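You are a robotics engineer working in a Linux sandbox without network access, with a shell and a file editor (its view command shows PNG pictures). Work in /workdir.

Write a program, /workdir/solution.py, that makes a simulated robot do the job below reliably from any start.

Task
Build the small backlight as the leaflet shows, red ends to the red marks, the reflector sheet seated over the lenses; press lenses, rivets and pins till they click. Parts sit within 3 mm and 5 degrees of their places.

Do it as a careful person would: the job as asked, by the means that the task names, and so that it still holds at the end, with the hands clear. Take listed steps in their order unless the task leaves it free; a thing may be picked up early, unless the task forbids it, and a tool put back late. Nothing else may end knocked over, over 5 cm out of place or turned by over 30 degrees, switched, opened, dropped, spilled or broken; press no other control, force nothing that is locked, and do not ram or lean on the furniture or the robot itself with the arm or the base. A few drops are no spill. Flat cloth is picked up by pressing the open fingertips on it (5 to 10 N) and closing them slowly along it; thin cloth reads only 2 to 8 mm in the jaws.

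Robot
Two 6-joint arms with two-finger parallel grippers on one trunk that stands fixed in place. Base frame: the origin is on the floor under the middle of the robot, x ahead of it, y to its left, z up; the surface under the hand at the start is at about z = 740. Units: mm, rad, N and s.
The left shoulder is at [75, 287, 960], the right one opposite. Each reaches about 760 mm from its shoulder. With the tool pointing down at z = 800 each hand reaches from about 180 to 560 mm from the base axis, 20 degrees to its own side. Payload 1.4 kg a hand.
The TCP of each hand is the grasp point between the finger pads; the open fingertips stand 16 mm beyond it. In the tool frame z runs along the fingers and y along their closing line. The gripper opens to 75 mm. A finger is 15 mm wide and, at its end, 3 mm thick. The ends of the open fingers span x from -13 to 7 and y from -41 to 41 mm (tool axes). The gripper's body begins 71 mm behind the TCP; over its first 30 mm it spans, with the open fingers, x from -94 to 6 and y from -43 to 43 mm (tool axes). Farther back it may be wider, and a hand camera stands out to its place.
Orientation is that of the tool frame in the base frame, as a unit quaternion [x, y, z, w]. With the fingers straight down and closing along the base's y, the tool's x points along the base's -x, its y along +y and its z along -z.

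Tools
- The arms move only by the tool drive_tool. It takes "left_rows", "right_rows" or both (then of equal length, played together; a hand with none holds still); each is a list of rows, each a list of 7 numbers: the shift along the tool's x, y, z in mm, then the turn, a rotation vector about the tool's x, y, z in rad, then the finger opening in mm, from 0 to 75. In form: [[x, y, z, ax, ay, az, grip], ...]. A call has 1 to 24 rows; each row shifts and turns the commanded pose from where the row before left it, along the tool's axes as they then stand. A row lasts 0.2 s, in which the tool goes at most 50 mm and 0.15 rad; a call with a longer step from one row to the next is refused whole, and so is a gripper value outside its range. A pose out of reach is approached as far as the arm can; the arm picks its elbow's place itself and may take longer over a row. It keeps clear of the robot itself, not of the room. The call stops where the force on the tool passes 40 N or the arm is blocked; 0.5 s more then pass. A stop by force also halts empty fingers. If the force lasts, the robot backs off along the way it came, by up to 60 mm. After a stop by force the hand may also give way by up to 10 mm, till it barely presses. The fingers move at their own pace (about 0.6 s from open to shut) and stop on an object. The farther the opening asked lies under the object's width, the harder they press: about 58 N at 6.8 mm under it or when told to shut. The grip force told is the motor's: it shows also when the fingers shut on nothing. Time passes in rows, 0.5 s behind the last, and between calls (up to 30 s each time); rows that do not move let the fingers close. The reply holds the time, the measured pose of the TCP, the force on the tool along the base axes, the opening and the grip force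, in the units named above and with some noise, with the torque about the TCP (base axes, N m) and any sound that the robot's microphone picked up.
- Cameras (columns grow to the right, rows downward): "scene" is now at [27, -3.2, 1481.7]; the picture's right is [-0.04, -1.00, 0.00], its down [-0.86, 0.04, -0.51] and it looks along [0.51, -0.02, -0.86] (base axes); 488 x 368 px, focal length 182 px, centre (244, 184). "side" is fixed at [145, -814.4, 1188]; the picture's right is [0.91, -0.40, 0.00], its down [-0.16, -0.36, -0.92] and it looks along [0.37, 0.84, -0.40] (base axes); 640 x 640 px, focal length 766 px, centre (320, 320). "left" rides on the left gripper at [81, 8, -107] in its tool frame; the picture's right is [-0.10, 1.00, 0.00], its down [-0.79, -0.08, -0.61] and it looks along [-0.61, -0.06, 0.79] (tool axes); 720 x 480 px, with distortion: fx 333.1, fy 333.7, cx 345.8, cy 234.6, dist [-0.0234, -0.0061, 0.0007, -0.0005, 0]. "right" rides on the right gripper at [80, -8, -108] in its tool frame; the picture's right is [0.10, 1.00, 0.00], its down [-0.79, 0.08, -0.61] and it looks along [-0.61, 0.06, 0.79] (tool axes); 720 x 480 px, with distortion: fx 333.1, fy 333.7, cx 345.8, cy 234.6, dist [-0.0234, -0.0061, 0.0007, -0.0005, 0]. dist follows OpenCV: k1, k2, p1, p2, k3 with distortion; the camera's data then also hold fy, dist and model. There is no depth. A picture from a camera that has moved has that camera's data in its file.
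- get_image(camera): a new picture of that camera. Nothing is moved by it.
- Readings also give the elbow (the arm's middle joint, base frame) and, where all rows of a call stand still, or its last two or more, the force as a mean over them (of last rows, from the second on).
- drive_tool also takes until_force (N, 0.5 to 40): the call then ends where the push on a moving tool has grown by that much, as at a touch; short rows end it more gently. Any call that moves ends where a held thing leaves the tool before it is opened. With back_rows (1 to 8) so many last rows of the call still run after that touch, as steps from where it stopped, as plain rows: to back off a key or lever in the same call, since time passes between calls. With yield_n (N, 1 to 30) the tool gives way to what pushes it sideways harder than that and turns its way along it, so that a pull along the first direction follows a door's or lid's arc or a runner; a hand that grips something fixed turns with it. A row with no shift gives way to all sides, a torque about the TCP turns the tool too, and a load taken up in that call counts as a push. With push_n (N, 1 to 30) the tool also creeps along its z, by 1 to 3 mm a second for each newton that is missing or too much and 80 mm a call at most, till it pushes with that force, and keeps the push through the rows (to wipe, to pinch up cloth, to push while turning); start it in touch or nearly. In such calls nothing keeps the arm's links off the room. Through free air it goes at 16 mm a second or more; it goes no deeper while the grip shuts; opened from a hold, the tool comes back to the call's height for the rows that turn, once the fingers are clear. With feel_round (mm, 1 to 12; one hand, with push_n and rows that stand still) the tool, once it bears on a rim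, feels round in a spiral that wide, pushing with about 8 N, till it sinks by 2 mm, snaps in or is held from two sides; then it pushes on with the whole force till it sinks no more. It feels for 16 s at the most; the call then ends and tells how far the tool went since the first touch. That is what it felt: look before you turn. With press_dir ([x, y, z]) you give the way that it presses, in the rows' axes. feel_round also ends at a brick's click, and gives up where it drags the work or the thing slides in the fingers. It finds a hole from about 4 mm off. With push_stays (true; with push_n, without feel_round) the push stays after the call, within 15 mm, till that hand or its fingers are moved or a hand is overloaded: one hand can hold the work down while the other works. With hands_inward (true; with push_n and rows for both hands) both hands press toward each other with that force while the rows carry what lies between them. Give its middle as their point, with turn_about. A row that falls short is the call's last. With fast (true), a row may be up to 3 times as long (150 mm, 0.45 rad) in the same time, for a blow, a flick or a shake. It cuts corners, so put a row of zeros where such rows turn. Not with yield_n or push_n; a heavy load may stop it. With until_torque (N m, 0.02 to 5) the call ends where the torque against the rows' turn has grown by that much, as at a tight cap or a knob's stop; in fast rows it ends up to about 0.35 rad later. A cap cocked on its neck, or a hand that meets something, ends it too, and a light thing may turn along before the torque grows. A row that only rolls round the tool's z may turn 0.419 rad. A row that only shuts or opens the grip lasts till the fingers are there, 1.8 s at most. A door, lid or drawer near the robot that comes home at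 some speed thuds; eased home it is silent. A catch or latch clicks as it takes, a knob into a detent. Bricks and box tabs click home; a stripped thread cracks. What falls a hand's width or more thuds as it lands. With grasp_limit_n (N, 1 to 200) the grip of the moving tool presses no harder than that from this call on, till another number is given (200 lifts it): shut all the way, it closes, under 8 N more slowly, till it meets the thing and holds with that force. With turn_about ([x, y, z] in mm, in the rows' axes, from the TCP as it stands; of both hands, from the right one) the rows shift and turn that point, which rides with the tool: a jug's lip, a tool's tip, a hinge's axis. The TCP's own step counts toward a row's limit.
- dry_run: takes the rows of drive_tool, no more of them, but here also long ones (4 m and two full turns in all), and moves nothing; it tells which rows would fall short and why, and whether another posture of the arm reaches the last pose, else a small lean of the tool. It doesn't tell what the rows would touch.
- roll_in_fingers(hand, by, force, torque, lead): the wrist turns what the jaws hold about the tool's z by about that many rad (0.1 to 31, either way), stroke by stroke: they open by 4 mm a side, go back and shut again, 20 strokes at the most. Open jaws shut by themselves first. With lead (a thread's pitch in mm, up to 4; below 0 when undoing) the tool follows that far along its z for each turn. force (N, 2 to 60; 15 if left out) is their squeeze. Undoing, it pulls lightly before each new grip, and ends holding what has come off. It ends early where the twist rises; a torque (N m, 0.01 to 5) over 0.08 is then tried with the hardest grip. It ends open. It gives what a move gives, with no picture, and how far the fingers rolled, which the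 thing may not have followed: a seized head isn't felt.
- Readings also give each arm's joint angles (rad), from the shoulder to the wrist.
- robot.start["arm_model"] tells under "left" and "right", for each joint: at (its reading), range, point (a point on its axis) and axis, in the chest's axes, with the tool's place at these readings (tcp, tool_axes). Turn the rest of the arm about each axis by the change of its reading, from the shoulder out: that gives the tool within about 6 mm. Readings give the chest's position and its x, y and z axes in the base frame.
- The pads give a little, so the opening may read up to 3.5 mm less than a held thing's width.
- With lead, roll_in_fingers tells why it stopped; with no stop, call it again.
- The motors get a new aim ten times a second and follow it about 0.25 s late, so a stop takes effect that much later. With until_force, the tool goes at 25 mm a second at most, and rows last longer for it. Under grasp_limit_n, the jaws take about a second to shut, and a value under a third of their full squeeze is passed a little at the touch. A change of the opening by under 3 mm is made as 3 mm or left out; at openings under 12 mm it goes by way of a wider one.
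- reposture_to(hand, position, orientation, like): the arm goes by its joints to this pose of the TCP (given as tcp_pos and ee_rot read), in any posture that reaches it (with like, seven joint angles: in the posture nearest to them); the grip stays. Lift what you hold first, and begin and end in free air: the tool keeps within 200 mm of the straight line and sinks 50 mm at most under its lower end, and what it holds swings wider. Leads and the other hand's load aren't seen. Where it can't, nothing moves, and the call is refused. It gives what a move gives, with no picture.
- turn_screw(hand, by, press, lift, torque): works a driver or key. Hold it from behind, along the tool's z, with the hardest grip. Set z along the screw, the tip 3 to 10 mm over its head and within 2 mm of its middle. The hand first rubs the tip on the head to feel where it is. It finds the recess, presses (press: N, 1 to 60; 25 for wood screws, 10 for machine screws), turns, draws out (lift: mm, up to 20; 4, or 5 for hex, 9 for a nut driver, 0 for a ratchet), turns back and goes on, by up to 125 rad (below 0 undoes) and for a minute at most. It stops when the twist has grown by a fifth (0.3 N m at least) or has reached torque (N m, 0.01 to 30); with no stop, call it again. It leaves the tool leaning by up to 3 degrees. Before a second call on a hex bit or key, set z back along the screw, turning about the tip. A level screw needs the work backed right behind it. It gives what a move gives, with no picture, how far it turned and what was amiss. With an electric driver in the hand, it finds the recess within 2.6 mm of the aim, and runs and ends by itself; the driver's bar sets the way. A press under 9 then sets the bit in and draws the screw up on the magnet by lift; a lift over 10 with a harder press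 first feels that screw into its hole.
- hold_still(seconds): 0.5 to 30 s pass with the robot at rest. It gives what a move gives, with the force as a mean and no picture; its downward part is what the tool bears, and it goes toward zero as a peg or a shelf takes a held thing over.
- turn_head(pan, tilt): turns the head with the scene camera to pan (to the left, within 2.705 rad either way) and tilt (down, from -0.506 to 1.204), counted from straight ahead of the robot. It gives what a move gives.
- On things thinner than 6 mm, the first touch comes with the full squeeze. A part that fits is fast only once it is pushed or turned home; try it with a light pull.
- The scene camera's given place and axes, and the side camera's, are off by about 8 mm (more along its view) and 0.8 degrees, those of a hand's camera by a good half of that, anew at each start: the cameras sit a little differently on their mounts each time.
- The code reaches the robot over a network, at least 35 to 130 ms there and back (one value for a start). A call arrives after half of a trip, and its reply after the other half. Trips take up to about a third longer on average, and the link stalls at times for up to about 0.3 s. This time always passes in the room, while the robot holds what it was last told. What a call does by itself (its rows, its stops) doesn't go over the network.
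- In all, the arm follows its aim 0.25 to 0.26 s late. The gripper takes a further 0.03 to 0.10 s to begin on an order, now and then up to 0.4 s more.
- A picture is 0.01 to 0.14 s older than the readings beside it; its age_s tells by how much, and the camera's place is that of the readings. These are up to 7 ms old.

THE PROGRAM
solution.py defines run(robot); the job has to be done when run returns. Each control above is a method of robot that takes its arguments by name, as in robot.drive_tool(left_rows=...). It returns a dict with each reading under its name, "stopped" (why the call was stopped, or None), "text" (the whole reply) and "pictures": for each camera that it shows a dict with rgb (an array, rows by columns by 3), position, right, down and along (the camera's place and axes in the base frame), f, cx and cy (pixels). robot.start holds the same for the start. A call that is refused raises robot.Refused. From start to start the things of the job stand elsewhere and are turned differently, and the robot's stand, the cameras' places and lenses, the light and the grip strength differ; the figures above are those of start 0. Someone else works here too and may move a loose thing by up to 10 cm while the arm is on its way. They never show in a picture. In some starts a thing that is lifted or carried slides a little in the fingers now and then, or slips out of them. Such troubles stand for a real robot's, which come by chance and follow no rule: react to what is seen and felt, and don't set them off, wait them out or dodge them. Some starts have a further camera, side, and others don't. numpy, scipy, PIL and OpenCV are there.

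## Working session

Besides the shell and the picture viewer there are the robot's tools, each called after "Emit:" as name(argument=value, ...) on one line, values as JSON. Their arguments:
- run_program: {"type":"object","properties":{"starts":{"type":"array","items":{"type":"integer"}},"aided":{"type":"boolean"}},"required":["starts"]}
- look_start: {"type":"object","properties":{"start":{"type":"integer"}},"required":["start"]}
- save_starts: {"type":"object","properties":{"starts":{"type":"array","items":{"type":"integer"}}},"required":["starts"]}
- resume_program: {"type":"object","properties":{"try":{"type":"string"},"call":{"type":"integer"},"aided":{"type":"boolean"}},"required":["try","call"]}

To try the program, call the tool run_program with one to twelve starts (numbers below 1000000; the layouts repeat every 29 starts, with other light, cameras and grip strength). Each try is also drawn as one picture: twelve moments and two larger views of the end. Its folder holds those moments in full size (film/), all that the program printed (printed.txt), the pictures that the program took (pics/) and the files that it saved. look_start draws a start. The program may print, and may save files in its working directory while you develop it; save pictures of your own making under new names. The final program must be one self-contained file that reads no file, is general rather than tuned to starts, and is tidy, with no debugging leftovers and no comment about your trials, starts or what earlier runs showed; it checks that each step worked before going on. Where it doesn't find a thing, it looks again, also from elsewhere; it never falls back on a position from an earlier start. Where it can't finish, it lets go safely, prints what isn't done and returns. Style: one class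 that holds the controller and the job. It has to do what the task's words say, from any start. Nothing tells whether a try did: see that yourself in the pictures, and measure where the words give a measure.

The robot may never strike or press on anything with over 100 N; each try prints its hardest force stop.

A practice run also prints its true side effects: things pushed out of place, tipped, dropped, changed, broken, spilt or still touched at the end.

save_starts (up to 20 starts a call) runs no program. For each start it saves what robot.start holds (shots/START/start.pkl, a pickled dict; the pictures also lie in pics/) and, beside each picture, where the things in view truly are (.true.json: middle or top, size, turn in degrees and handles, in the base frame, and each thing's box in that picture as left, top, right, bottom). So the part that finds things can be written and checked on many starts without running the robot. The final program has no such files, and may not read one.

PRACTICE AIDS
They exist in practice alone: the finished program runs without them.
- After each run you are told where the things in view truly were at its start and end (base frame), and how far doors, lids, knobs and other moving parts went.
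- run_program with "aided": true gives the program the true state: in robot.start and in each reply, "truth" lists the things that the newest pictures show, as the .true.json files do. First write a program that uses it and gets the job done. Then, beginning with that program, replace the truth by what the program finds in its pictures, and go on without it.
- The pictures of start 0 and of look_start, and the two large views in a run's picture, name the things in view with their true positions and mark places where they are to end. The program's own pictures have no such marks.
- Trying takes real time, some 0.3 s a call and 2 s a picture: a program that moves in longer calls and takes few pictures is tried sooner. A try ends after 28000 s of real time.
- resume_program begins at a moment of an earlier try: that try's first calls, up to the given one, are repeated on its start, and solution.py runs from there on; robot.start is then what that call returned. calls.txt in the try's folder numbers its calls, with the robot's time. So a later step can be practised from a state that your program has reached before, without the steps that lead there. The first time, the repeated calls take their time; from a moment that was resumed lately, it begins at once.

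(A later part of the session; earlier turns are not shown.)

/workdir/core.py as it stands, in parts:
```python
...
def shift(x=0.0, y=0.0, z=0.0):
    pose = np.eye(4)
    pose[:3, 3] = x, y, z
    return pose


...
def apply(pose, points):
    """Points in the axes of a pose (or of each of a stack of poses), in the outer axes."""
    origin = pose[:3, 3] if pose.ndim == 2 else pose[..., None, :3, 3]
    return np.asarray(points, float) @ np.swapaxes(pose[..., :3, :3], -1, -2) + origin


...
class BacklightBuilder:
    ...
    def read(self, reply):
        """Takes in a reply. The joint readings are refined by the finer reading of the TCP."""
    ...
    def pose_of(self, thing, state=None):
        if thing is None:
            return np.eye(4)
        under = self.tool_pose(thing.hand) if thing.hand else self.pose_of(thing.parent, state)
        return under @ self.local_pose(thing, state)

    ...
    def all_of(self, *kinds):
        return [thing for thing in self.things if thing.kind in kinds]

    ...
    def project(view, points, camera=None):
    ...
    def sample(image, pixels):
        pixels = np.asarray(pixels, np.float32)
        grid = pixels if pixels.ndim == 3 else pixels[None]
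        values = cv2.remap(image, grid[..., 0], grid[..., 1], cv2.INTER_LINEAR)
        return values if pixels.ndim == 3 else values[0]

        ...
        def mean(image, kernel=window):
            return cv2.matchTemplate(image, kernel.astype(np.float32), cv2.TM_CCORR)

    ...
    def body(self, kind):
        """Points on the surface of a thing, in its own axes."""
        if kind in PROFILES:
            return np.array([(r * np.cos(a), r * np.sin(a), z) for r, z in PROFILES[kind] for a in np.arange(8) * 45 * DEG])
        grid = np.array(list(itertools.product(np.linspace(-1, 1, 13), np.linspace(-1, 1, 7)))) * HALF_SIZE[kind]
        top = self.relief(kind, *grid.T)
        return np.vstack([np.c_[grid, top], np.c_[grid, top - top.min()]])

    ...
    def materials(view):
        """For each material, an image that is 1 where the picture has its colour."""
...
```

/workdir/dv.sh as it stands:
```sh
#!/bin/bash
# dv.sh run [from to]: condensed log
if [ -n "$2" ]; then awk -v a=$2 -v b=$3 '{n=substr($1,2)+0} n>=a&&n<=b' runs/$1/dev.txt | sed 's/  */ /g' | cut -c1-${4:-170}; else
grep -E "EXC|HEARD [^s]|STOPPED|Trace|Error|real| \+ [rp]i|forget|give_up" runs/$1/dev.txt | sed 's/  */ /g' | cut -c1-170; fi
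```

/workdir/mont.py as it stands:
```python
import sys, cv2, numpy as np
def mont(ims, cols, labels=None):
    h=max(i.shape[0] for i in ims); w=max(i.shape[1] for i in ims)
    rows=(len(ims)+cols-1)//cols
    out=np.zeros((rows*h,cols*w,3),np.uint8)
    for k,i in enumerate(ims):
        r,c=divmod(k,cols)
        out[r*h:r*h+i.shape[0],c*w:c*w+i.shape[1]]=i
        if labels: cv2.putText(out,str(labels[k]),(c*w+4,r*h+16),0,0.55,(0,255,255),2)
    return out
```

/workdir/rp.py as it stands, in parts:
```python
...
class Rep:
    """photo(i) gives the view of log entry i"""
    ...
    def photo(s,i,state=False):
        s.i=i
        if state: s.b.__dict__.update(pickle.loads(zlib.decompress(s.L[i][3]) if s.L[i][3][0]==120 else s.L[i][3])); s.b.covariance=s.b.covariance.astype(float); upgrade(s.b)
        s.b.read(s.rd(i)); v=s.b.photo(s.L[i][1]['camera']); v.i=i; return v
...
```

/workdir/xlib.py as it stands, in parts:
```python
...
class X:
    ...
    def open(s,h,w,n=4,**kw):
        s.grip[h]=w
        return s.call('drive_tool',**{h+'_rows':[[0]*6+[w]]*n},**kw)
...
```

Emit:
run_program(starts=[160,162,169,173], aided=true)

```text
start 160: the program ran to its end; ended at 143 s after 62 calls; force stops 0; side effects: none; picture: runs/032_start160/film.png
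truly, at the start (base frame, mm): small backlight pan middle [484.0, 128.0, 759.0], turned -90.0 degrees; short backlight strip middle [453.0, -112.0, 765.0], turned -4.0 degrees; short backlight strip middle [449.0, -162.0, 765.0], turned -4.0 degrees; small reflector sheet middle [466.0, 533.0, 753.0], turned 32.0 degrees; clip-on lens middle [301.0, -209.0, 765.0], turned -94.0 degrees; clip-on lens middle [343.0, -211.0, 765.0], turned -94.0 degrees; clip-on lens middle [385.0, -214.0, 765.0], turned -94.0 degrees; clip-on lens middle [427.0, -217.0, 765.0], turned -94.0 degrees; clip-on lens middle [297.0, -258.0, 765.0], turned -94.0 degrees; clip-on lens middle [339.0, -261.0, 765.0], turned -94.0 degrees; clip-on lens middle [381.0, -264.0, 765.0], turned -94.0 degrees; clip-on lens middle [423.0, -267.0, 765.0], turned -94.0 degrees; push rivet middle [551.0, -382.0, 749.0], turned 91.0 degrees; push rivet middle [714.0, -242.0, 749.0], turned -145.0 degrees; push rivet middle [481.0, -397.0, 749.0], turned -136.0 degrees; push rivet middle [762.0, -329.0, 749.0], turned 77.0 degrees
truly, at the end (base frame, mm): small backlight pan middle [484.0, 128.0, 759.0], turned -90.0 degrees; short backlight strip middle [453.0, -112.0, 765.0], turned -4.0 degrees; short backlight strip middle [449.0, -162.0, 765.0], turned -4.0 degrees; small reflector sheet middle [466.0, 533.0, 753.0], turned 32.0 degrees; clip-on lens middle [301.0, -209.0, 765.0], turned -94.0 degrees; clip-on lens middle [343.0, -211.0, 765.0], turned -94.0 degrees; clip-on lens middle [385.0, -214.0, 765.0], turned -94.0 degrees; clip-on lens middle [427.0, -217.0, 765.0], turned -94.0 degrees; clip-on lens middle [297.0, -258.0, 765.0], turned -94.0 degrees; clip-on lens middle [339.0,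 -261.0, 765.0], turned -94.0 degrees; clip-on lens middle [381.0, -264.0, 765.0], turned -94.0 degrees; clip-on lens middle [423.0, -267.0, 765.0], turned -94.0 degrees; push rivet middle [551.0, -382.0, 749.0], turned 91.0 degrees; push rivet middle [714.0, -242.0, 749.0], turned -145.0 degrees; push rivet middle [481.0, -397.0, 749.0], turned -136.0 degrees; push rivet middle [762.0, -329.0, 749.0], turned 77.0 degrees
Stopped because the board is not to be found. Not fitted: 2 x strip, 8 x lens, 1 x sheet, 4 x rivet, 4 x pin

start 162: the program ran to its end; ended at 795 s after 513 calls; force stops 0; side effects: none; picture: runs/032_start162/film.png
truly, at the start (base frame, mm): small backlight pan middle [457.0, 170.0, 759.0], turned 12.0 degrees; short backlight strip middle [428.0, -108.0, 765.0], turned 0.0 degrees; short backlight strip middle [428.0, -158.0, 765.0], turned 0.0 degrees; small reflector sheet middle [470.0, 468.0, 753.0], turned -10.0 degrees; clip-on lens middle [284.0, -216.0, 765.0], turned -90.0 degrees; clip-on lens middle [326.0, -216.0, 765.0], turned -90.0 degrees; clip-on lens middle [368.0, -216.0, 765.0], turned -90.0 degrees; clip-on lens middle [410.0, -215.0, 765.0], turned -90.0 degrees; clip-on lens middle [284.0, -266.0, 765.0], turned -90.0 degrees; clip-on lens middle [326.0, -266.0, 765.0], turned -90.0 degrees; clip-on lens middle [368.0, -266.0, 765.0], turned -90.0 degrees; clip-on lens middle [410.0, -265.0, 765.0], turned -90.0 degrees; push rivet middle [315.0, -352.0, 749.0], turned -11.0 degrees; push rivet middle [659.0, -257.0, 749.0], turned -51.0 degrees; push rivet middle [293.0, -1.0, 749.0], turned 80.0 degrees; push rivet middle [543.0, -346.0, 749.0], turned -57.0 degrees
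truly, at the end (base frame, mm): small backlight pan middle [457.0, 170.0, 759.0], turned 12.0 degrees; short backlight strip middle [465.0, 136.0, 751.0], turned 12.0 degrees; short backlight strip middle [451.0, 203.0, 751.0], turned 12.0 degrees; small reflector sheet middle [473.0, 465.0, 753.0], turned -12.0 degrees; clip-on lens middle [566.0, 157.0, 755.0], turned -38.0 degrees; clip-on lens middle [552.0, 224.0, 755.0], turned -38.0 degrees; clip-on lens middle [499.0, 143.0, 755.0], turned -48.0 degrees; clip-on lens middle [430.0, 129.0, 755.0], turned -47.0 degrees; clip-on lens middle [486.0, 210.0, 755.0], turned -27.0 degrees; clip-on lens middle [364.0, 116.0, 755.0], turned -46.0 degrees; clip-on lens middle [429.0, 26.0, 744.0], turned -65.0 degrees; clip-on lens middle [417.0, 196.0, 755.0], turned -48.0 degrees; push rivet middle [315.0, -352.0, 749.0], turned -11.0 degrees; push rivet middle [659.0, -257.0, 749.0], turned -51.0 degrees; push rivet middle [293.0, -1.0, 749.0], turned 80.0 degrees; push rivet middle [543.0, -346.0, 749.0], turned -57.0 degrees
Setback: stopped in row 10 (right hand): the held thing left the tool; the commanded pose is now the measured one
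Setback: the lens did not come into the jaws
Setback: the lens did not come into the jaws
Setback: the lens did not come into the jaws
Setback: the lens did not come into the jaws
Setback: the lens did not come into the jaws
Setback: the lens did not come into the jaws
Stopped because the lens did not come into the jaws. Not fitted: 1 x lens, 1 x sheet, 4 x rivet, 4 x pin

start 169: the program ran to its end; ended at 1055 s after 690 calls; force stops 1, the hardest at 40 N; side effects: none; picture: runs/032_start169/film.png
truly, at the start (base frame, mm): small backlight pan middle [417.0, 236.0, 759.0], turned -87.0 degrees; short backlight strip middle [405.0, -23.0, 765.0], turned 0.0 degrees; short backlight strip middle [405.0, -73.0, 765.0], turned 0.0 degrees; small reflector sheet middle [445.0, 640.0, 753.0], turned -17.0 degrees; clip-on lens middle [260.0, -130.0, 765.0], turned -90.0 degrees; clip-on lens middle [302.0, -130.0, 765.0], turned -90.0 degrees; clip-on lens middle [344.0, -130.0, 765.0], turned -90.0 degrees; clip-on lens middle [386.0, -130.0, 765.0], turned -90.0 degrees; clip-on lens middle [260.0, -180.0, 765.0], turned -90.0 degrees; clip-on lens middle [302.0, -180.0, 765.0], turned -90.0 degrees; clip-on lens middle [344.0, -180.0, 765.0], turned -90.0 degrees; clip-on lens middle [386.0, -180.0, 765.0], turned -90.0 degrees; push rivet middle [274.0, 71.0, 749.0], turned 36.0 degrees; push rivet middle [570.0, -253.0, 749.0], turned -104.0 degrees; push rivet middle [325.0, -232.0, 749.0], turned -98.0 degrees; push rivet middle [573.0, 41.0, 749.0], turned -38.0 degrees
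truly, at the end (base frame, mm): small backlight pan middle [413.0, 235.0, 759.0], turned -86.0 degrees; short backlight strip middle [448.0, 236.0, 751.0], turned -86.0 degrees; short backlight strip middle [379.0, 231.0, 751.0], turned -86.0 degrees; small reflector sheet middle [495.0, 551.0, 753.0], turned -28.0 degrees; clip-on lens middle [455.0, 133.0, 755.0], turned -45.0 degrees; clip-on lens middle [450.0, 201.0, 755.0], turned -46.0 degrees; clip-on lens middle [445.0, 270.0, 755.0], turned -26.0 degrees; clip-on lens middle [386.0, 128.0, 755.0], turned -66.0 degrees; clip-on lens middle [441.0, 338.0, 755.0], turned -16.0 degrees; clip-on lens middle [382.0, 196.0, 755.0], turned -37.0 degrees; clip-on lens middle [377.0, 266.0, 755.0], turned -26.0 degrees; clip-on lens middle [372.0, 334.0, 755.0], turned -26.0 degrees; push rivet middle [477.0, 168.0, 753.0], turned 69.0 degrees; push rivet middle [350.0, 299.0, 753.0], turned -160.0 degrees; push rivet middle [359.0, 160.0, 753.0], turned -84.0 degrees; push rivet middle [468.0, 307.0, 753.0], turned 16.0 degrees
Setback: stopped in row 4 (left hand): the held thing left the tool; the commanded pose is now the measured one
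Setback: stopped in row 3 (right hand): the force on the tool passed its limit at 40 N (the readings are from after the stop); the commanded pose is now the measured one
The backlight is built.

start 173: the program ran to its end; ended at 933 s after 646 calls; force stops 0; side effects: none; picture: runs/032_start173/film.png
truly, at the start (base frame, mm): small backlight pan middle [477.0, 230.0, 759.0], turned -90.0 degrees; short backlight strip middle [455.0, -23.0, 765.0], turned 0.0 degrees; short backlight strip middle [455.0, -73.0, 765.0], turned 0.0 degrees; small reflector sheet middle [488.0, 633.0, 753.0], turned 21.0 degrees; clip-on lens middle [310.0, -130.0, 765.0], turned -90.0 degrees; clip-on lens middle [352.0, -130.0, 765.0], turned -90.0 degrees; clip-on lens middle [394.0, -130.0, 765.0], turned -90.0 degrees; clip-on lens middle [436.0, -130.0, 765.0], turned -90.0 degrees; clip-on lens middle [310.0, -180.0, 765.0], turned -90.0 degrees; clip-on lens middle [352.0, -180.0, 765.0], turned -90.0 degrees; clip-on lens middle [394.0, -180.0, 765.0], turned -90.0 degrees; clip-on lens middle [436.0, -180.0, 765.0], turned -90.0 degrees; push rivet middle [321.0, 146.0, 749.0], turned 170.0 degrees; push rivet middle [564.0, -249.0, 747.0], turned -125.0 degrees; push rivet middle [356.0, -294.0, 749.0], turned -57.0 degrees; push rivet middle [324.0, 77.0, 749.0], turned 144.0 degrees
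truly, at the end (base frame, mm): small backlight pan middle [475.0, 230.0, 759.0], turned -89.0 degrees; short backlight strip middle [509.0, 229.0, 751.0], turned -89.0 degrees; short backlight strip middle [442.0, 228.0, 751.0], turned -89.0 degrees; small reflector sheet middle [474.0, 229.0, 764.0], turned -89.0 degrees; clip-on lens middle [510.0, 126.0, 755.0], turned -49.0 degrees; clip-on lens middle [510.0, 194.0, 755.0], turned -39.0 degrees; clip-on lens middle [508.0, 332.0, 755.0], turned -39.0 degrees; clip-on lens middle [442.0, 193.0, 755.0], turned -39.0 degrees; clip-on lens middle [509.0, 264.0, 755.0], turned -29.0 degrees; clip-on lens middle [443.0, 125.0, 755.0], turned -49.0 degrees; clip-on lens middle [441.0, 263.0, 755.0], turned -29.0 degrees; clip-on lens middle [440.0, 331.0, 755.0], turned -29.0 degrees; push rivet middle [533.0, 299.0, 753.0], turned -162.0 degrees; push rivet middle [415.0, 298.0, 753.0], turned 76.0 degrees; push rivet middle [417.0, 158.0, 753.0], turned 41.0 degrees; push rivet middle [535.0, 159.0, 753.0], turned 166.0 degrees
The backlight is built.
```

```bash
cd /workdir && ./dv.sh 032_start160 0 70 150 | head -60; cat sh.py
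```

```text
[0 0s] survey
[0 0s] calibrate_camera left
[0 0s] calibrate_camera right
[3 8s] + pan#9[523. 131. 740.]y-88t0
[3 8s] + sheet#10[487. 563. 740.]y30t0
[3 8s] + board#11[ 535. -201. 740.]y88t0
[3 8s] find_large pan#9[523. 131. 740.]y-88t0 rec
[3 8s] inspect pan#9[523. 131. 740.]y-88t0
[5 16s] look left ('pan', False)
[8 25s] look left ('pan', True) pan#9:9/0.11/d39.5
[8 25s] find_large sheet#10[487. 563. 740.]y30t0 rec
[8 25s] inspect sheet#10[455. 563. 740.]y30t0
[11 35s] look left ('sheet', False)
[14 42s] look left ('sheet', True) sheet#10:16/0.08/d28.4
[14 42s] learn_arm left
[16 48s] look left pan#9:7/0.16/d0.6
[19 55s] look left pan#9:7/0.08/d4.0
[21 58s] look left pan#9:4/0.16/d1.5
[23 64s] look left sheet#10:4/0.08/d2.3
[23 64s] find_large board#11[ 535. -201. 740.]y88t0 rec
[23 64s] inspect board#11[ 499. -221. 740.]y86t0
[26 74s] look right ('board', False)
[30 86s] look left ('board', False)
[34 97s] look right ('board', False)
[34 97s] inspect board#11[ 363. -213. 740.]y-4t0
[36 99s] look right ('board', False)
[38 101s] look right ('board', False)
[40 103s] look right ('board', False)
[43 108s] inspect board#11[ 503. -197. 740.]y86t0
[45 115s] look left ('board', False) pan#9:4/0.09/d2.6
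[47 118s] look left ('board', False) pan#9:4/0.09/d0.6
[50 129s] look right ('board', False)
[50 129s] inspect board#11[ 367. -213. 740.]y-4t0
[53 133s] look right ('board', False)
[56 136s] look right ('board', False) pan#9:4/0.04/d55.3
[58 138s] look right ('board', False) pan#9:4/0.06/d1.7
[61 141s] EXC RuntimeError('the board is not to be found')
[61 141s] give_up
[62 143s] real 158 cpu 25
"""python3 sh.py run i j k ... [-c x0,y0,x1,y1] : montage of logged pictures with model overlay (state before the picture)"""
import sys; from rp import *
a=sys.argv[1:]; crop=None; raw='-r' in a
if raw: a.remove('-r')
if '-c' in a: k=a.index('-c'); crop=list(map(int,a[k+1].split(','))); del a[k:k+2]
R=Rep(a[0]); ims=[]
for i in map(int,a[1:]):
    if R.L[i][1]['camera'] not in HANDS:
        ims.append(cv2.resize(list(dec(R.L[i][2])['pictures'].values())[0]['rgb'],(720,480),interpolation=cv2.INTER_CUBIC)); continue
    v=R.photo(i,True); b=R.b; im=v.rgb.astype('u1'); x0,y0,x1,y1=crop or (0,0,720,480); s=min(720/(x1-x0),480/(y1-y0))
    im=cv2.resize(im[y0:y1,x0:x1],None,fx=s,fy=s,interpolation=cv2.INTER_CUBIC)
    for t in b.things*(not raw):
        P=b.pose_of(t)
        if apply(inverse(v.camera),P[:3,3])[2]<20: continue
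        pts=MARKS[t.kind][:,:3] if t.kind in MARKS else b.outline(v,t.kind,P)[0][::3]
        for p in b.project(v,apply(P,pts)): cv2.circle(im,tuple((((p-[x0,y0]+.5)*s-.5)*16).astype(int)),20 if t.kind in MARKS else 10,(255,0,0) if t.kind!='strip' else (0,0,255),-1,cv2.LINE_AA,4)
    cv2.putText(im,str(i),(5,20),0,.7,(255,255,0),2); ims.append(im)
while len(ims)%2 and len(ims)>1: ims.append(ims[0]*0)
save('m',np.vstack([np.hstack(ims[k:k+2]) for k in range(0,len(ims),2)]))
```

```bash
cd /workdir && grep -an "fit_one sheet\|fit_one rivet" runs/032_start169/dev.txt | head -4; n=$(grep -an "fit_one sheet" runs/032_start169/dev.txt | head -1 | cut -d: -f1); sed -n "$n,+62p" runs/032_start169/dev.txt | tr -s ' ' | sed 's/\[ /[/g;s/ \]/]/g' | cut -c1-150
```

```text
485:[410 654s] fit_one sheet
509:[430 684s] fit_one rivet
538:[453 712s] fit_one rivet
567:[477 740s] fit_one rivet
[410 654s] fit_one sheet
[410 654s] pick left sheet#10[444. 641.5 740.]y163t0 cost4.9 lean52 -> (0.0, 0.0, 11.0)
[412 658s] look left ('sheet', True) sheet#10:11/0.06/d1.1
[413 660s] mv [272.2 688.5 771.1] miss [0.6 0.6 -0.5] F [-0.5 -2.27 1.07] w 13.6
[414 660s] look left ('sheet', True) sheet#10:8/0.10/d1.2
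[415 662s] mv [288.4 689. 758.6] miss [0.2 -0.5 0.6] F [-0.67 -0.08 0.47] w 13.6
[416 663s] grip (0, 25) 0.0 [287.6 688.8 759.]
[417 664s] mv [287.6 688.8 799.] miss [-0.7 0.1 -1.3] F [-0.08 0.19 -1.53] w 0.0
[417 664s] deliver left sheet#10[443.7 641.5 779.7]y163t0 cost0.2 lean52 -> (0.0, 0.0, 11.0)
[420 671s] look left 
[420 671s] load w 0.0 [0. 0. 0. 0. 0. 0.]
[421 673s] mv [407.4 398.1 784.6] miss [0.1 -0.5 1.5] F [-1.03 -1.3 0.73] w 0.0
[422 673s] look left 
[422 673s] load w 0.0 [0. 0. 0. 0. 0. 0.]
[423 674s] mv [407.4 398.1 782.6] miss [-0.3 -0.4 0.4] F [-1.16 -1.56 0.84] w 0.0
[424 676s] mv [407.4 398.1 779.1] miss [0.4 -0.3 0.9] F [-1.35 -1.24 0.85] w 0.0
[425 676s] mv [407.4 398.1 777.1] miss [0.4 -0.1 0.7] F [0. 0.3 0.4] w 0.0
[425 676s] let_go left [0. 0. 11.] pan#9[416.5 234.6 740.]y-87t0
[426 678s] grip (6,) 6.0 [408. 396.3 779.3]
[427 679s] mv [399. 418.4 797.4] miss [0.7 -0.9 -0.8] F [0.27 -0.35 -1.16] w 6.0
[428 681s] mv [399.7 417.5 831.6] miss [0.1 0.7 -0.9] F [0.14 0.04 -1.54] w 6.0
[428 681s] check_seat sheet#10[416.5 234.6 751.]y93t0
[428 681s] inspect sheet#10[416.5 234.6 751.]y93t0
[430 684s] look left ('sheet', True) pan#9:11/0.14/d0.8 sheet#10:5/0.06/d0.4
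[430 684s] fit_one rivet
[430 684s] pick left rivet#25[273.3 71.9 740.]y1t0 cost0.2 lean12 -> (70.0, 59.0, 3.5)
[432 687s] look left ('rivet', True) pan#9:5/0.20/d0.3 pin#24:50/0.27/d0.2 pin#26:68/0.18/d0.1 pin#29:73/0.20/d0.0 rivet#25:73/0.17/d0.1
[433 689s] mv [274.1 70.9 755.1] miss [-1.6 0.2 0.1] F [0.46 0.57 1.31] w 26.0
[434 689s] look left ('rivet', True) pan#9:4/0.16/d1.5 pin#26:60/0.16/d0.2 pin#29:72/0.34/d0.2 rivet#25:71/0.28/d0.5
[435 691s] mv [274.2 70.7 752.2] miss [-0.8 0.5 -0.6] F [-0.97 1.48 0.8] w 26.0
[436 692s] mv [274.2 70.7 752.2] miss [0. 0.3 -1.] F [0.25 0.04 -0.3] w 26.0
[437 693s] mv [274.2 70.7 752.2] miss [0.1 0.1 -0.6] F [0.12 -0.43 -1.05] w 26.0
[438 694s] grip (0, 50) 12.2 [274.4 71. 752.3]
[439 696s] mv [274.4 71. 792.3] miss [-0.2 -1.1 -0.3] F [0.18 0.04 -2.] w 12.2
[439 696s] deliver left rivet#25[273.5 70.7 779.3]y1t0 cost0.1 lean12 -> (70.0, 59.0, 3.5)
[441 698s] look left ('pan', True) rivet#22:58/0.22/d1.1 pan#9:7/0.23/d0.3
[441 698s] load w 12.2 [-0.53 -0.08 -0.42 0.04 -1.12 -0.02] rivet#25:35/0.28/d0.8
[442 700s] mv [480. 167.8 769.6] miss [-0.1 0.1 0.2] F [-1.85 0.2 0.83] w 12.2
[443 700s] look left pan#9:5/0.27/d1.1 rivet#22:57/0.37/d0.2
[443 700s] load w 12.2 [-0.57 -0.03 -0.3 -0.02 -2.68 0.02] rivet#25:37/0.21/d0.4
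[443 700s] press_home left 
[444 702s] mv [479.9 167.8 767.7] miss [0.7 -1.3 0.6] F [-3.54 0.74 0.49] w 12.2
[445 703s] mv [479.9 167.8 767.7] miss [-0.3 0.9 -0.3] F [-0.22 -0.13 -0.19] w 12.2
[446 704s] mv [479.9 167.8 767.7] miss [-0. -0.1 -0.8] F [-0.12 0.27 -0.53] w 12.2
[447 705s] mv [479.9 167.8 763.7] miss [0.1 -0.2 1.4] F [-3.3 0.83 0.66] w 12.2
[448 706s] mv [479.9 167.8 758.7] miss [0.4 -0.8 0.4] F [0.6 0.4 1.2] w 12.2
[449 707s] mv [479.9 167.8 753.7] miss [0.1 -0.4 1.7] F [2.4 -1.3 6.7] w 12.2
[449 708s] HEARD snap
[450 708s] mv [479.9 167.8 753.7] miss [-0.7 -0.4 -0.5] F [-1.9 0.6 13.3] w 12.2
[451 709s] mv [479.9 167.8 753.7] miss [0.3 -0.8 1.2] F [4.6 -1.3 4.1] w 12.2
[451 709s] let_go left [70. 59. 3.5] pan#9[416.7 234.7 740.]y-87t0
[452 710s] grip (23,) 23.2 [479.9 167.4 753.7]
[453 712s] mv [479.9 167.5 788.7] miss [-1. 0.1 -1.9] F [0.84 -0.15 -1.23] w 23.2
[453 712s] fit_one rivet
[453 712s] pick left rivet#23[572. 41.6 740.]y1t0 cost1.2 lean32 -> (-70.0, 59.0, 3.5)
[455 714s] look left ('rivet', True) pin#27:76/0.34/d1.1 rivet#23:69/0.39/d0.4
[456 716s] mv [573.6 39.5 756.5] miss [-1.1 0.7 1.3] F [-2.39 1.15 1.11] w 26.2
[457 716s] look left ('rivet', True) pin#27:72/0.26/d1.6 rivet#23:72/0.48/d0.3
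[458 718s] mv [573.7 39.5 753.8] miss [0.1 0.3 -1.6] F [1.37 -0.45 -0.16] w 26.2
[459 719s] mv [573.7 39.5 753.8] miss [-0.1 -0.6 -0.7] F [-0.55 0.45 -1.02] w 26.2
[460 720s] grip (0, 50) 12.2 [573.7 39.3 753.1]
[461 722s] mv [573.7 39.3 793.1] miss [-1.5 0.4 -1.3] F [0.96 -0.3 -1.45] w 12.2
[461 722s] deliver left rivet#23[570.1 41.9 778.3]y1t0 cost0.1 lean32 -> (-70.0, 59.0, 3.5)
```

```bash
cd /workdir && python3 sh.py 032_start169 414 420 422 430 && cat src/30_vision.py
```

```text
    # ---------------------------------------------------------------- vision

    def photo(self, hand):
        view = optics_of(self.robot.get_image(camera=hand)["pictures"][hand])
        view.hand, view.joints, view.opening = hand, self.arms[hand].joints, self.arms[hand].width
        view.free = self.free_pixels(view)
        self.turn_to(view)
        return view

    @staticmethod
    def project(view, points, camera=None):
        local = apply(inverse(view.camera if camera is None else camera), points)
        flat = local[..., :2] / np.maximum(local[..., 2:], 1e-3)
        x, y = flat[..., 0], flat[..., 1]
        square = np.minimum(x * x + y * y, 2.5)
        k1, k2, p1, p2, k3 = view.distortion
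        radial = 1 + square * (k1 + square * (k2 + square * k3))
        near = square < 2.5
        bent = np.stack([x * radial + near * (2 * p1 * x * y + p2 * (square + 2 * x * x)),
                         y * radial + near * (2 * p2 * x * y + p1 * (square + 2 * y * y))], -1)
        return np.clip(bent * view.focal + view.centre, -5000, 5000)

    @staticmethod
    def point_at(view, pixels, height):
        """Where the rays of these pixels meet a level plane."""
        flat = ((np.asarray(pixels, float) - view.centre) / view.focal).reshape(-1, 1, 2)
        flat = cv2.undistortPoints(flat, np.eye(3), view.distortion)[:, 0]
        rays = np.c_[flat, np.ones(len(flat))] @ view.camera[:3, :3].T
        origin = view.camera[:3, 3]
        return origin + rays * ((height - origin[2]) / np.minimum(rays[:, 2], -1e-3))[:, None]

    @staticmethod
    def sample(image, pixels):
        pixels = np.asarray(pixels, np.float32)
        grid = pixels if pixels.ndim == 3 else pixels[None]
        values = cv2.remap(image, grid[..., 0], grid[..., 1], cv2.INTER_LINEAR)
        return values if pixels.ndim == 3 else values[0]

    def free_pixels(self, view):
        """1 where the picture isn't covered by the gripper, else 0."""
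        mount = self.arms[view.hand].mount
        hulls = [(hull + [0, view.opening / 2, 0]) * [1, side, 1] for hull in FINGER_HULLS for side in (1, -1)]
        hulls.append(np.array(list(itertools.product((6, -60), (-50, 0, 50), (-57, -100)))))
        free = np.ones(view.rgb.shape[:2], np.uint8)
        for hull in hulls:
            cv2.fillConvexPoly(free, cv2.convexHull(self.project(view, hull, mount).round().astype(np.int32)), 0)
        return cv2.erode(free, np.ones((3, 3))).astype(np.float32)

    def steps_across(self, image, pixels, normals, reach):
        """Offsets along each normal, and how fast the image's value grows there."""
        offsets = np.arange(-reach - 2, reach + 2.1, 0.5)
        line = pixels[:, None] + offsets[:, None] * normals[:, None]
        along = normals[:, None, ::-1] * [0.7, -0.7]
        profile = sum(self.sample(image, line + side * along) for side in (-1, 0, 1)) / 3
        return offsets[3:-3], 2 * ndimage.gaussian_filter1d(profile, 1.6, axis=1, order=1)[:, 3:-3]

    @staticmethod
    def nearest_peaks(offsets, values):
        """For each row, the offset and height of its strongest peak, near ones preferred."""
        before, here, after = values[:, :-2], values[:, 1:-1], values[:, 2:]
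        merit = here * np.exp(-0.5 * (offsets[1:-1] / offsets[-1]) ** 2) * (here > before) * (here >= after)
        at = np.arange(len(values)), merit.argmax(1)
        bend = np.minimum(before[at] - 2 * here[at] + after[at], -1e-6)
        fine = np.clip(0.25 * (before[at] - after[at]) / bend, -0.25, 0.25)
        return offsets[1:-1][at[1]] + fine, np.where(merit[at] > 0, here[at], 0)

    def finger_outline(self, view, mount):
        points, ahead = [], []
        for side in (1, -1):
            corners = (FINGER + [0, view.opening / 2, 0]) * [1, side, 1]
            for a, b, start, end, count in FINGER_EDGES[:5 if view.opening > 40 else 3]:
                edge = corners[b] - corners[a]
                points.append(corners[a] + np.linspace(start, end, count)[:, None] * edge)
                ahead.append(points[-1] + 0.01 * side * edge)
        pixels = self.project(view, np.vstack(points), mount)
        along = self.project(view, np.vstack(ahead), mount) - pixels
        return pixels, along[:, ::-1] * [1, -1] / length(along)[:, None]

    def calibrate_mount(self, views):
        """Finds how the camera sits on the hand from the fingers' outline; tells whether it fits."""
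        arm = self.arms[views[0].hand]
        shades = [np.log(view.rgb[..., 1] + 10) for view in views]
        gradients = [np.dstack([ndimage.gaussian_filter(shade, 3, order=order) for order in ((0, 1), (1, 0))])
                     for shade in shades]

        def mount(values):
            return arm.mount @ shift(*values[:3]) @ turn(*values[3:6])

        grid = np.array(list(itertools.product(np.arange(-20, 20.1, 1), repeat=2)))
        trials = []
        for depth in np.arange(-24, 24.1, 2):
            merit = 0
            for view, gradient in zip(views, gradients):
                at = np.array([0, 0, depth, 0, 0, 0])
                normals = self.finger_outline(view, mount(at))[1]
                pixels, jacobian = slopes(lambda v: self.finger_outline(view, mount(v))[0].ravel(), at)
                moved = (pixels + grid @ jacobian[:, :2].T).reshape(len(grid), -1, 2)
                merit = merit + np.tanh(12 * (self.sample(gradient, moved) * normals).sum(-1)).sum(1)
            trials.append((merit.max(), *grid[merit.argmax()], depth))
        values = np.r_[max(trials)[1:], 0, 0, 0, 0]
        prior = 0.3 / np.array([10, 10, 10, 0.4 * DEG, 0.4 * DEG, 0.4 * DEG, 0.3])
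        for reach in (5, 4, 3, 2, 2, 2):
            rows, gaps = [], []
            for view in views:
                pixels, normals = self.finger_outline(view, mount(values))
                found, strength = self.nearest_peaks(*self.steps_across(view.rgb[..., 1], pixels, normals, reach))
                jacobian = slopes(lambda v: (self.finger_outline(view, mount(v))[0] * normals).sum(1) + v[6], values)[1]
                rows.append(jacobian[strength > 5])
                gaps.append(found[strength > 5] - values[6])
            rows, gaps = np.vstack(rows), np.concatenate(gaps)
            weighted = rows.T / (1 + (gaps / (0.08 * reach ** 2)) ** 2)
            values = values + np.linalg.solve(weighted @ rows + np.diag(prior ** 2),
                                              weighted @ gaps - prior ** 2 * values)
        if np.sum(np.abs(gaps) < 0.6) < 25 * len(views):
            return False
        arm.mount = mount(values)
        for view in views:
            view.free = self.free_pixels(view)
        return True

    def find_discs(self, view, pose, mark, reach):
        """Pixels of the discs that look like this mark within `reach` of its place."""
        x, y, z, radius, look = mark
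        middle = apply(pose, [x, y, z])
        sight = view.camera[:3, 3] - middle
        grain = length(sight) / view.focal[0]
        facing = sight @ pose[:3, 2] / length(sight)
        if facing < 0.3 or radius * facing < 1.1 * grain:
            return []
        step = radius / 6
        rim = radius + {DARK: max(1.4, 0.35 * radius), BRIGHT: 1.2, YELLOW: 2.0}[look]
        half = int(np.ceil(rim / step))
        span = np.arange(-half - int(reach / step) - 2, half + int(reach / step) + 3) * step
        plane = np.stack(np.broadcast_arrays(x + span[None], y + span[:, None], z), -1)
        pixels = self.project(view, apply(pose, plane))
        colour = self.sample(view.rgb, pixels)
        shade = colour.mean(2)
        patch = {DARK: -shade, BRIGHT: shade, YELLOW: colour[..., :2].mean(2) - colour[..., 2]}[look]
        distance = np.hypot(*np.mgrid[-half:half + 1, -half:half + 1]) * step
        window = (distance <= rim).astype(np.float32) / np.sum(distance <= rim)
        disc = 0.5 - 0.5 * np.tanh((distance - radius) / (1.1 * grain))
        disc = (disc - np.sum(disc * window)).astype(np.float32)
        power = np.sum(disc * disc * window)

        def mean(image, kernel=window):
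            return cv2.matchTemplate(image, kernel.astype(np.float32), cv2.TM_CCORR)

        contrast = mean(patch, disc * window) / power
        match = contrast * np.sqrt(power / np.maximum(mean(patch * patch) - mean(patch) ** 2, 1))
        good = ((match > 0.72) & (contrast > 0.16 * mean(shade)) & (match == ndimage.maximum_filter(match, 5))
                & (mean(self.sample(view.free, pixels)) > 0.98))
        found = []
        for row, column in sorted(np.argwhere(good[1:-1, 1:-1]) + 1, key=lambda at: -match[tuple(at)])[:6]:
            lines = match[row, column - 1:column + 2], match[row - 1:row + 2, column]
            fine = [0.5 * (a - c) / min(a - 2 * b + c, -1e-9) for a, b, c in lines]
            found.append(self.project(view, apply(pose, plane[row + half, column + half] + np.r_[fine, 0] * step)))
        return found

    def match_marks(self, view, pose, marks, expected, covariance):
        """The marks that are seen, as {number: pixel}, given where they are expected and how surely."""
        spread = np.sqrt(np.diag(covariance).reshape(-1, 2).max(1))
        grain = length(apply(pose, marks[:, :3]) - view.camera[:3, 3]) / view.focal[0]
        size = np.array(view.free.shape[::-1])
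        inside = np.all(np.abs(expected.reshape(-1, 2) - size / 2) < size / 2 + np.minimum(spread, 40)[:, None], 1)
        candidates = [self.find_discs(view, pose, mark, np.clip(4 * s * g, 2.5, 60)) if seen else []
                      for mark, s, g, seen in zip(marks, spread, grain, inside)]
        noise = np.repeat(0.5 + 0.03 * np.minimum(spread, 60), 2)
        return self.associate(expected, covariance + np.diag(noise ** 2), candidates)

    def track_marks(self, view, thing, least):
        """Looks for a large thing's marks and learns from them; tells whether enough were there."""
        marks = self.open_marks(thing)
        if len(marks) < least:
            return False
        seen = self.match_marks(view, self.pose_of(thing), marks, *self.forecast(view, thing, marks[:, :3]))
        if len(seen) < least:
            return False
        marks = marks[list(seen)]
        self.absorb(view, thing, marks[:, :3], list(seen.values()), np.where(marks[:, 4] == DARK, 0.25, 0.5))
        return True

    def open_marks(self, thing):
        marks = MARKS[thing.kind]
        if thing.kind == "strip" and thing.seat is not None:
            marks = marks[marks[:, 4] == YELLOW]
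        for part in self.all_of(*PROFILES):
            if part.parent is thing:
                marks = marks[length(marks[:, :2] - part.rest[:2, 3]) > 8]
        return marks
```

View /workdir/tmp/m.png

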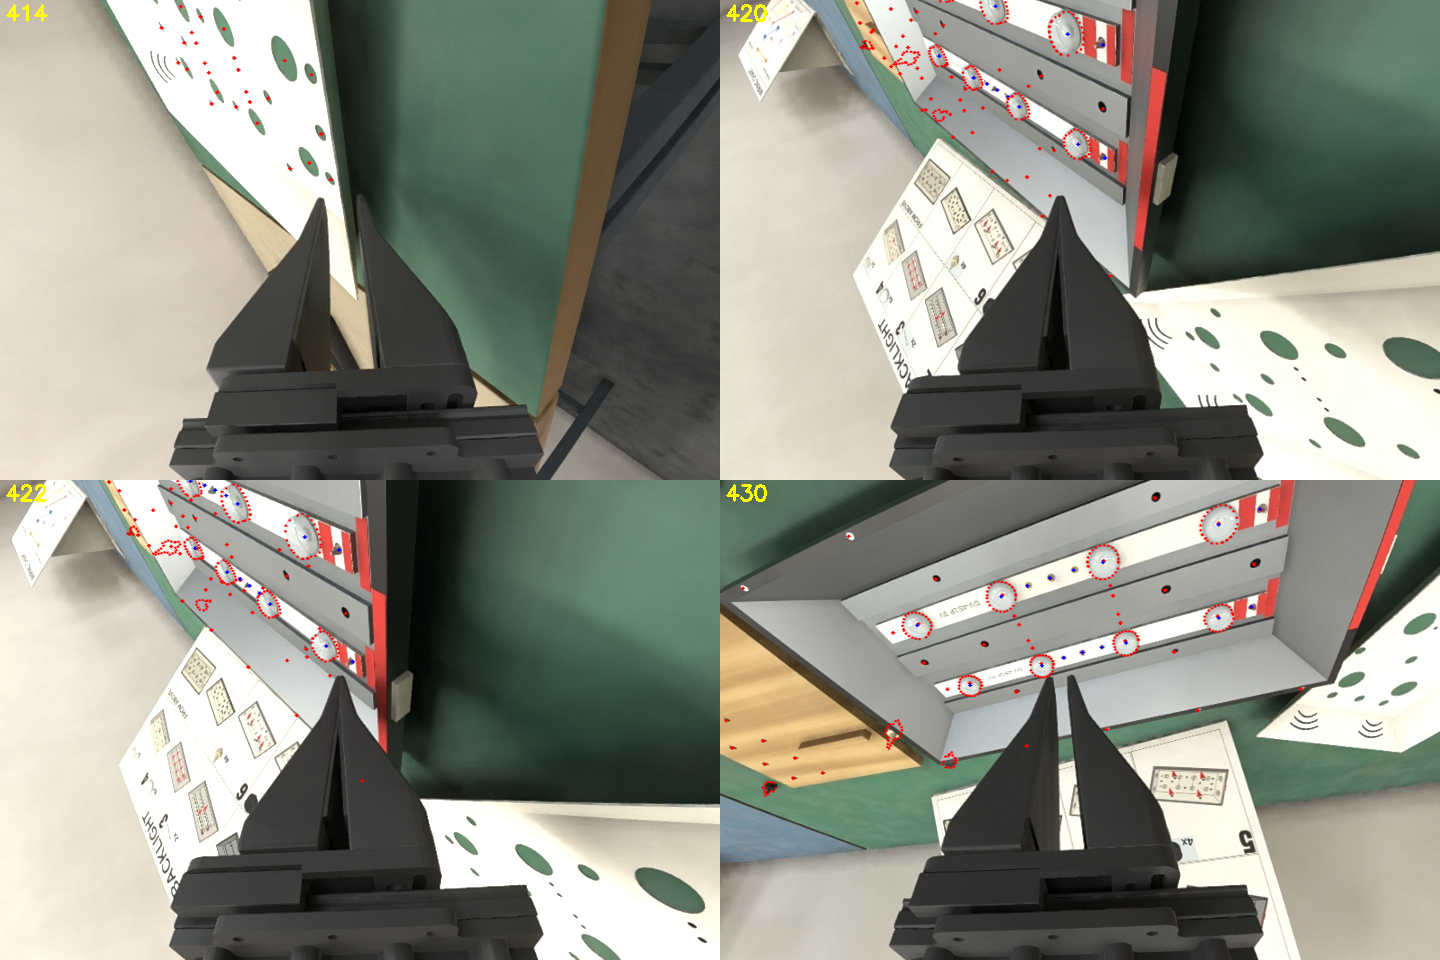

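```bash
cd /workdir && grep -a "load w 0\.[0-9] " runs/0[1-3]*/dev.txt | awk '{print substr($1,6,12), $NF}' | tr '\n' ';' | cut -c1-1800; cat > tmp/a24.py <<'EOF'
from rp import *
import re,os
for d in sorted(glob.glob('/workdir/runs/0[23]*/dev.txt')):
    run=d.split('/')[-2]; T=open(d,errors='ignore').read().split('\n')
    ks=[k for k,l in enumerate(T) if 'check_seat sheet' in l]
    if not ks: continue
    R=Rep(run); b=R.b; out=[]
    ids=[int(l[1:].split()[0]) for l in T[ks[0]-25:ks[0]] if 'load w 0.' in l]+[next(int(l[1:].split()[0]) for l in T[ks[0]:] if 'look' in l)]
    k0=[k for k,l in enumerate(T) if 'count_seated' in l][0]; ids.append(next(int(l[1:].split()[0]) for l in T[k0:] if 'look' in l))
    for n,i in enumerate(ids):
        v=R.photo(i,True); s=b.all_of('sheet')[0]; P=b.pose_of(s) if n<len(ids)-1 else b.pose_of(b.pan)@shift(z=11)
        px=b.project(v,apply(P,b.body('sheet')*[.93,.85,.8])); f=b.sample(v.free,px)>.9; M=b.materials(v)
        out.append(f"{f.sum()}:{b.sample(M['white'],px)[f].mean():.2f}/{np.median(b.sample(v.rgb[...,1],px)[f]):.0f}/t{np.median(v.rgb[...,1][M['table']>0]):.0f}")
    print(run,*out)
EOF
PYTHONPATH=$PYTHONPATH:.:.. python3 tmp/a24.py 2>&1 | grep -v Warn
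```

```text
013_start0/d 0.];013_start0/d 0.];013_start5/d 0.];013_start5/d 0.];014_start16/ sheet#10:5/0.08/d8.9;014_start16/ sheet#10:5/0.43/d2.1;014_start7/d sheet#10:5/0.17/d4.8;014_start7/d sheet#10:9/0.12/d0.2;015_start36/ sheet#10:10/0.26/d5.0;015_start36/ sheet#10:11/0.16/d0.7;015_start45/ 0.];015_start45/ sheet#10:5/0.31/d7.6;020_start101 sheet#10:6/0.31/d4.7;020_start101 sheet#10:7/0.20/d0.4;020_start98/ sheet#10:6/0.27/d5.2;020_start98/ sheet#10:6/0.43/d0.2;020_start98/ sheet#10:6/0.19/d0.0;022_start100 sheet#10:6/0.20/d7.6;022_start100 sheet#10:6/0.17/d2.2;022_start104 sheet#10:10/0.10/d4.7;022_start104 sheet#10:10/0.08/d0.1;022_start104 0.];022_start104 0.];022_start89/ sheet#10:5/0.16/d4.6;022_start89/ sheet#10:5/0.33/d0.7;022_start89/ sheet#10:5/0.15/d0.4;022_start96/ sheet#10:5/0.38/d8.3;022_start96/ sheet#10:7/0.22/d1.0;025_start109 sheet#10:10/0.29/d8.0;025_start109 sheet#10:11/0.15/d0.7;025_start158 sheet#10:10/0.09/d8.7;025_start158 sheet#10:11/0.06/d0.1;025_start158 sheet#10:10/0.11/d6.9;025_start158 sheet#10:12/0.12/d0.2;025_start158 sheet#10:8/0.31/d5.1;025_start158 sheet#10:9/0.14/d0.4;025_start158 sheet#10:5/0.24/d8.9;025_start158 sheet#10:6/0.08/d0.6;025_start91/ sheet#10:9/0.22/d7.8;025_start91/ sheet#10:11/0.09/d0.5;025_start94/ sheet#10:7/0.18/d4.8;025_start94/ sheet#10:9/0.07/d0.2;027_start125 sheet#10:8/0.23/d7.2;027_start125 sheet#10:9/0.15/d0.2;027_start131 sheet#10:6/0.13/d5.1;027_start131 sheet#10:7/0.15/d0.5;027_start133 sheet#10:9/0.12/d5.1;027_start133 sheet#10:10/0.09/d0.2;027_start133 sheet#10:6/0.41/d5.5;027_start133 sheet#10:7/0.15/d0.5;027_start156 0.];027_start156 0.];032_start169 0.];032_start169 0.];032_start173 sheet#10:8/0.27/d7.7;032_start173 sheet#10:7/0.18/d1.8;
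020_start101 100:0.89/240/t76 104:0.93/237/t71 128:0.96/234/t111 130:0.30/146/t107
020_start98 92:0.91/244/t83 94:0.98/239/t80 94:0.94/252/t80 120:0.98/240/t117 124:0.31/147/t110
022_start100 120:0.98/203/t68 124:0.93/199/t65 160:0.96/173/t82 158:0.30/108/t73
022_start104 100:0.86/238/t84 100:0.84/253/t90 134:0.94/224/t110 138:0.24/147/t109
022_start89 122:0.95/224/t58 124:0.97/226/t76 124:0.94/239/t78 164:0.95/198/t93 160:0.38/124/t81
022_start96 120:0.98/255/t86 126:0.91/250/t80 148:0.93/233/t109 150:0.19/145/t106
025_start109 156:0.98/254/t87 160:0.93/243/t76 154:0.99/233/t102 152:0.26/160/t112
025_start158 122:0.92/255/t89 126:0.90/248/t82 162:0.97/231/t111 158:0.29/139/t96
025_start91 124:0.96/242/t84 130:0.91/227/t79 160:0.93/220/t105 160:0.21/137/t102
025_start94 86:0.92/240/t87 86:0.93/245/t85 170:0.94/240/t118 172:0.16/131/t102
027_start125 130:0.93/251/t90 134:0.92/246/t88 150:0.94/199/t94 148:0.28/141/t99
027_start131 98:0.90/254/t92 100:0.98/255/t46 154:0.90/254/t129 152:0.14/153/t121
027_start133 104:0.94/226/t79 106:0.92/249/t89 130:0.91/215/t105 134:0.26/126/t91
027_start156 110:0.98/253/t73 110:0.93/251/t70 120:0.98/230/t110 128:0.29/149/t113
032_start169 118:0.81/157/t73 118:0.89/176/t77 162:0.28/169/t118 158:0.20/191/t143
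032_start173 118:0.98/235/t78 128:0.92/238/t78 164:0.93/239/t116 162:0.17/136/t106
```

```bash
cd /workdir && sed -i 's|out.append(f"{f.sum()}.*|g=b.sample(v.rgb[...,1],px)[f]; w=b.sample(M["white"],px)[f]; out.append("/".join(f"{np.mean(w*(g>k*np.percentile(g,95))):.2f}" for k in (.7,.8)))|' tmp/a24.py && PYTHONPATH=$PYTHONPATH:.:.. python3 tmp/a24.py 2>&1 | grep -v Warn; python3 sh.py 032_start160 3 36 38 40
```

```text
020_start101 0.88/0.86 0.90/0.88 0.96/0.94 0.30/0.23
020_start98 0.89/0.85 0.98/0.94 0.91/0.91 0.98/0.97 0.31/0.23
022_start100 0.90/0.85 0.85/0.85 0.96/0.89 0.20/0.15
022_start104 0.86/0.86 0.84/0.84 0.94/0.93 0.24/0.23
022_start89 0.92/0.89 0.92/0.90 0.92/0.90 0.95/0.91 0.31/0.17
022_start96 0.87/0.87 0.89/0.87 0.93/0.92 0.19/0.17
025_start109 0.95/0.92 0.91/0.90 0.96/0.91 0.26/0.17
025_start158 0.90/0.89 0.87/0.86 0.97/0.92 0.20/0.16
025_start91 0.90/0.87 0.89/0.89 0.93/0.90 0.21/0.17
025_start94 0.88/0.86 0.88/0.86 0.94/0.92 0.16/0.14
027_start125 0.92/0.89 0.91/0.90 0.94/0.88 0.27/0.19
027_start131 0.90/0.88 0.92/0.92 0.90/0.90 0.14/0.14
027_start133 0.92/0.90 0.92/0.89 0.91/0.80 0.26/0.21
027_start156 0.91/0.89 0.89/0.89 0.98/0.97 0.29/0.19
032_start169 0.39/0.24 0.42/0.31 0.28/0.18 0.20/0.20
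032_start173 0.90/0.88 0.91/0.89 0.93/0.91 0.17/0.16
```

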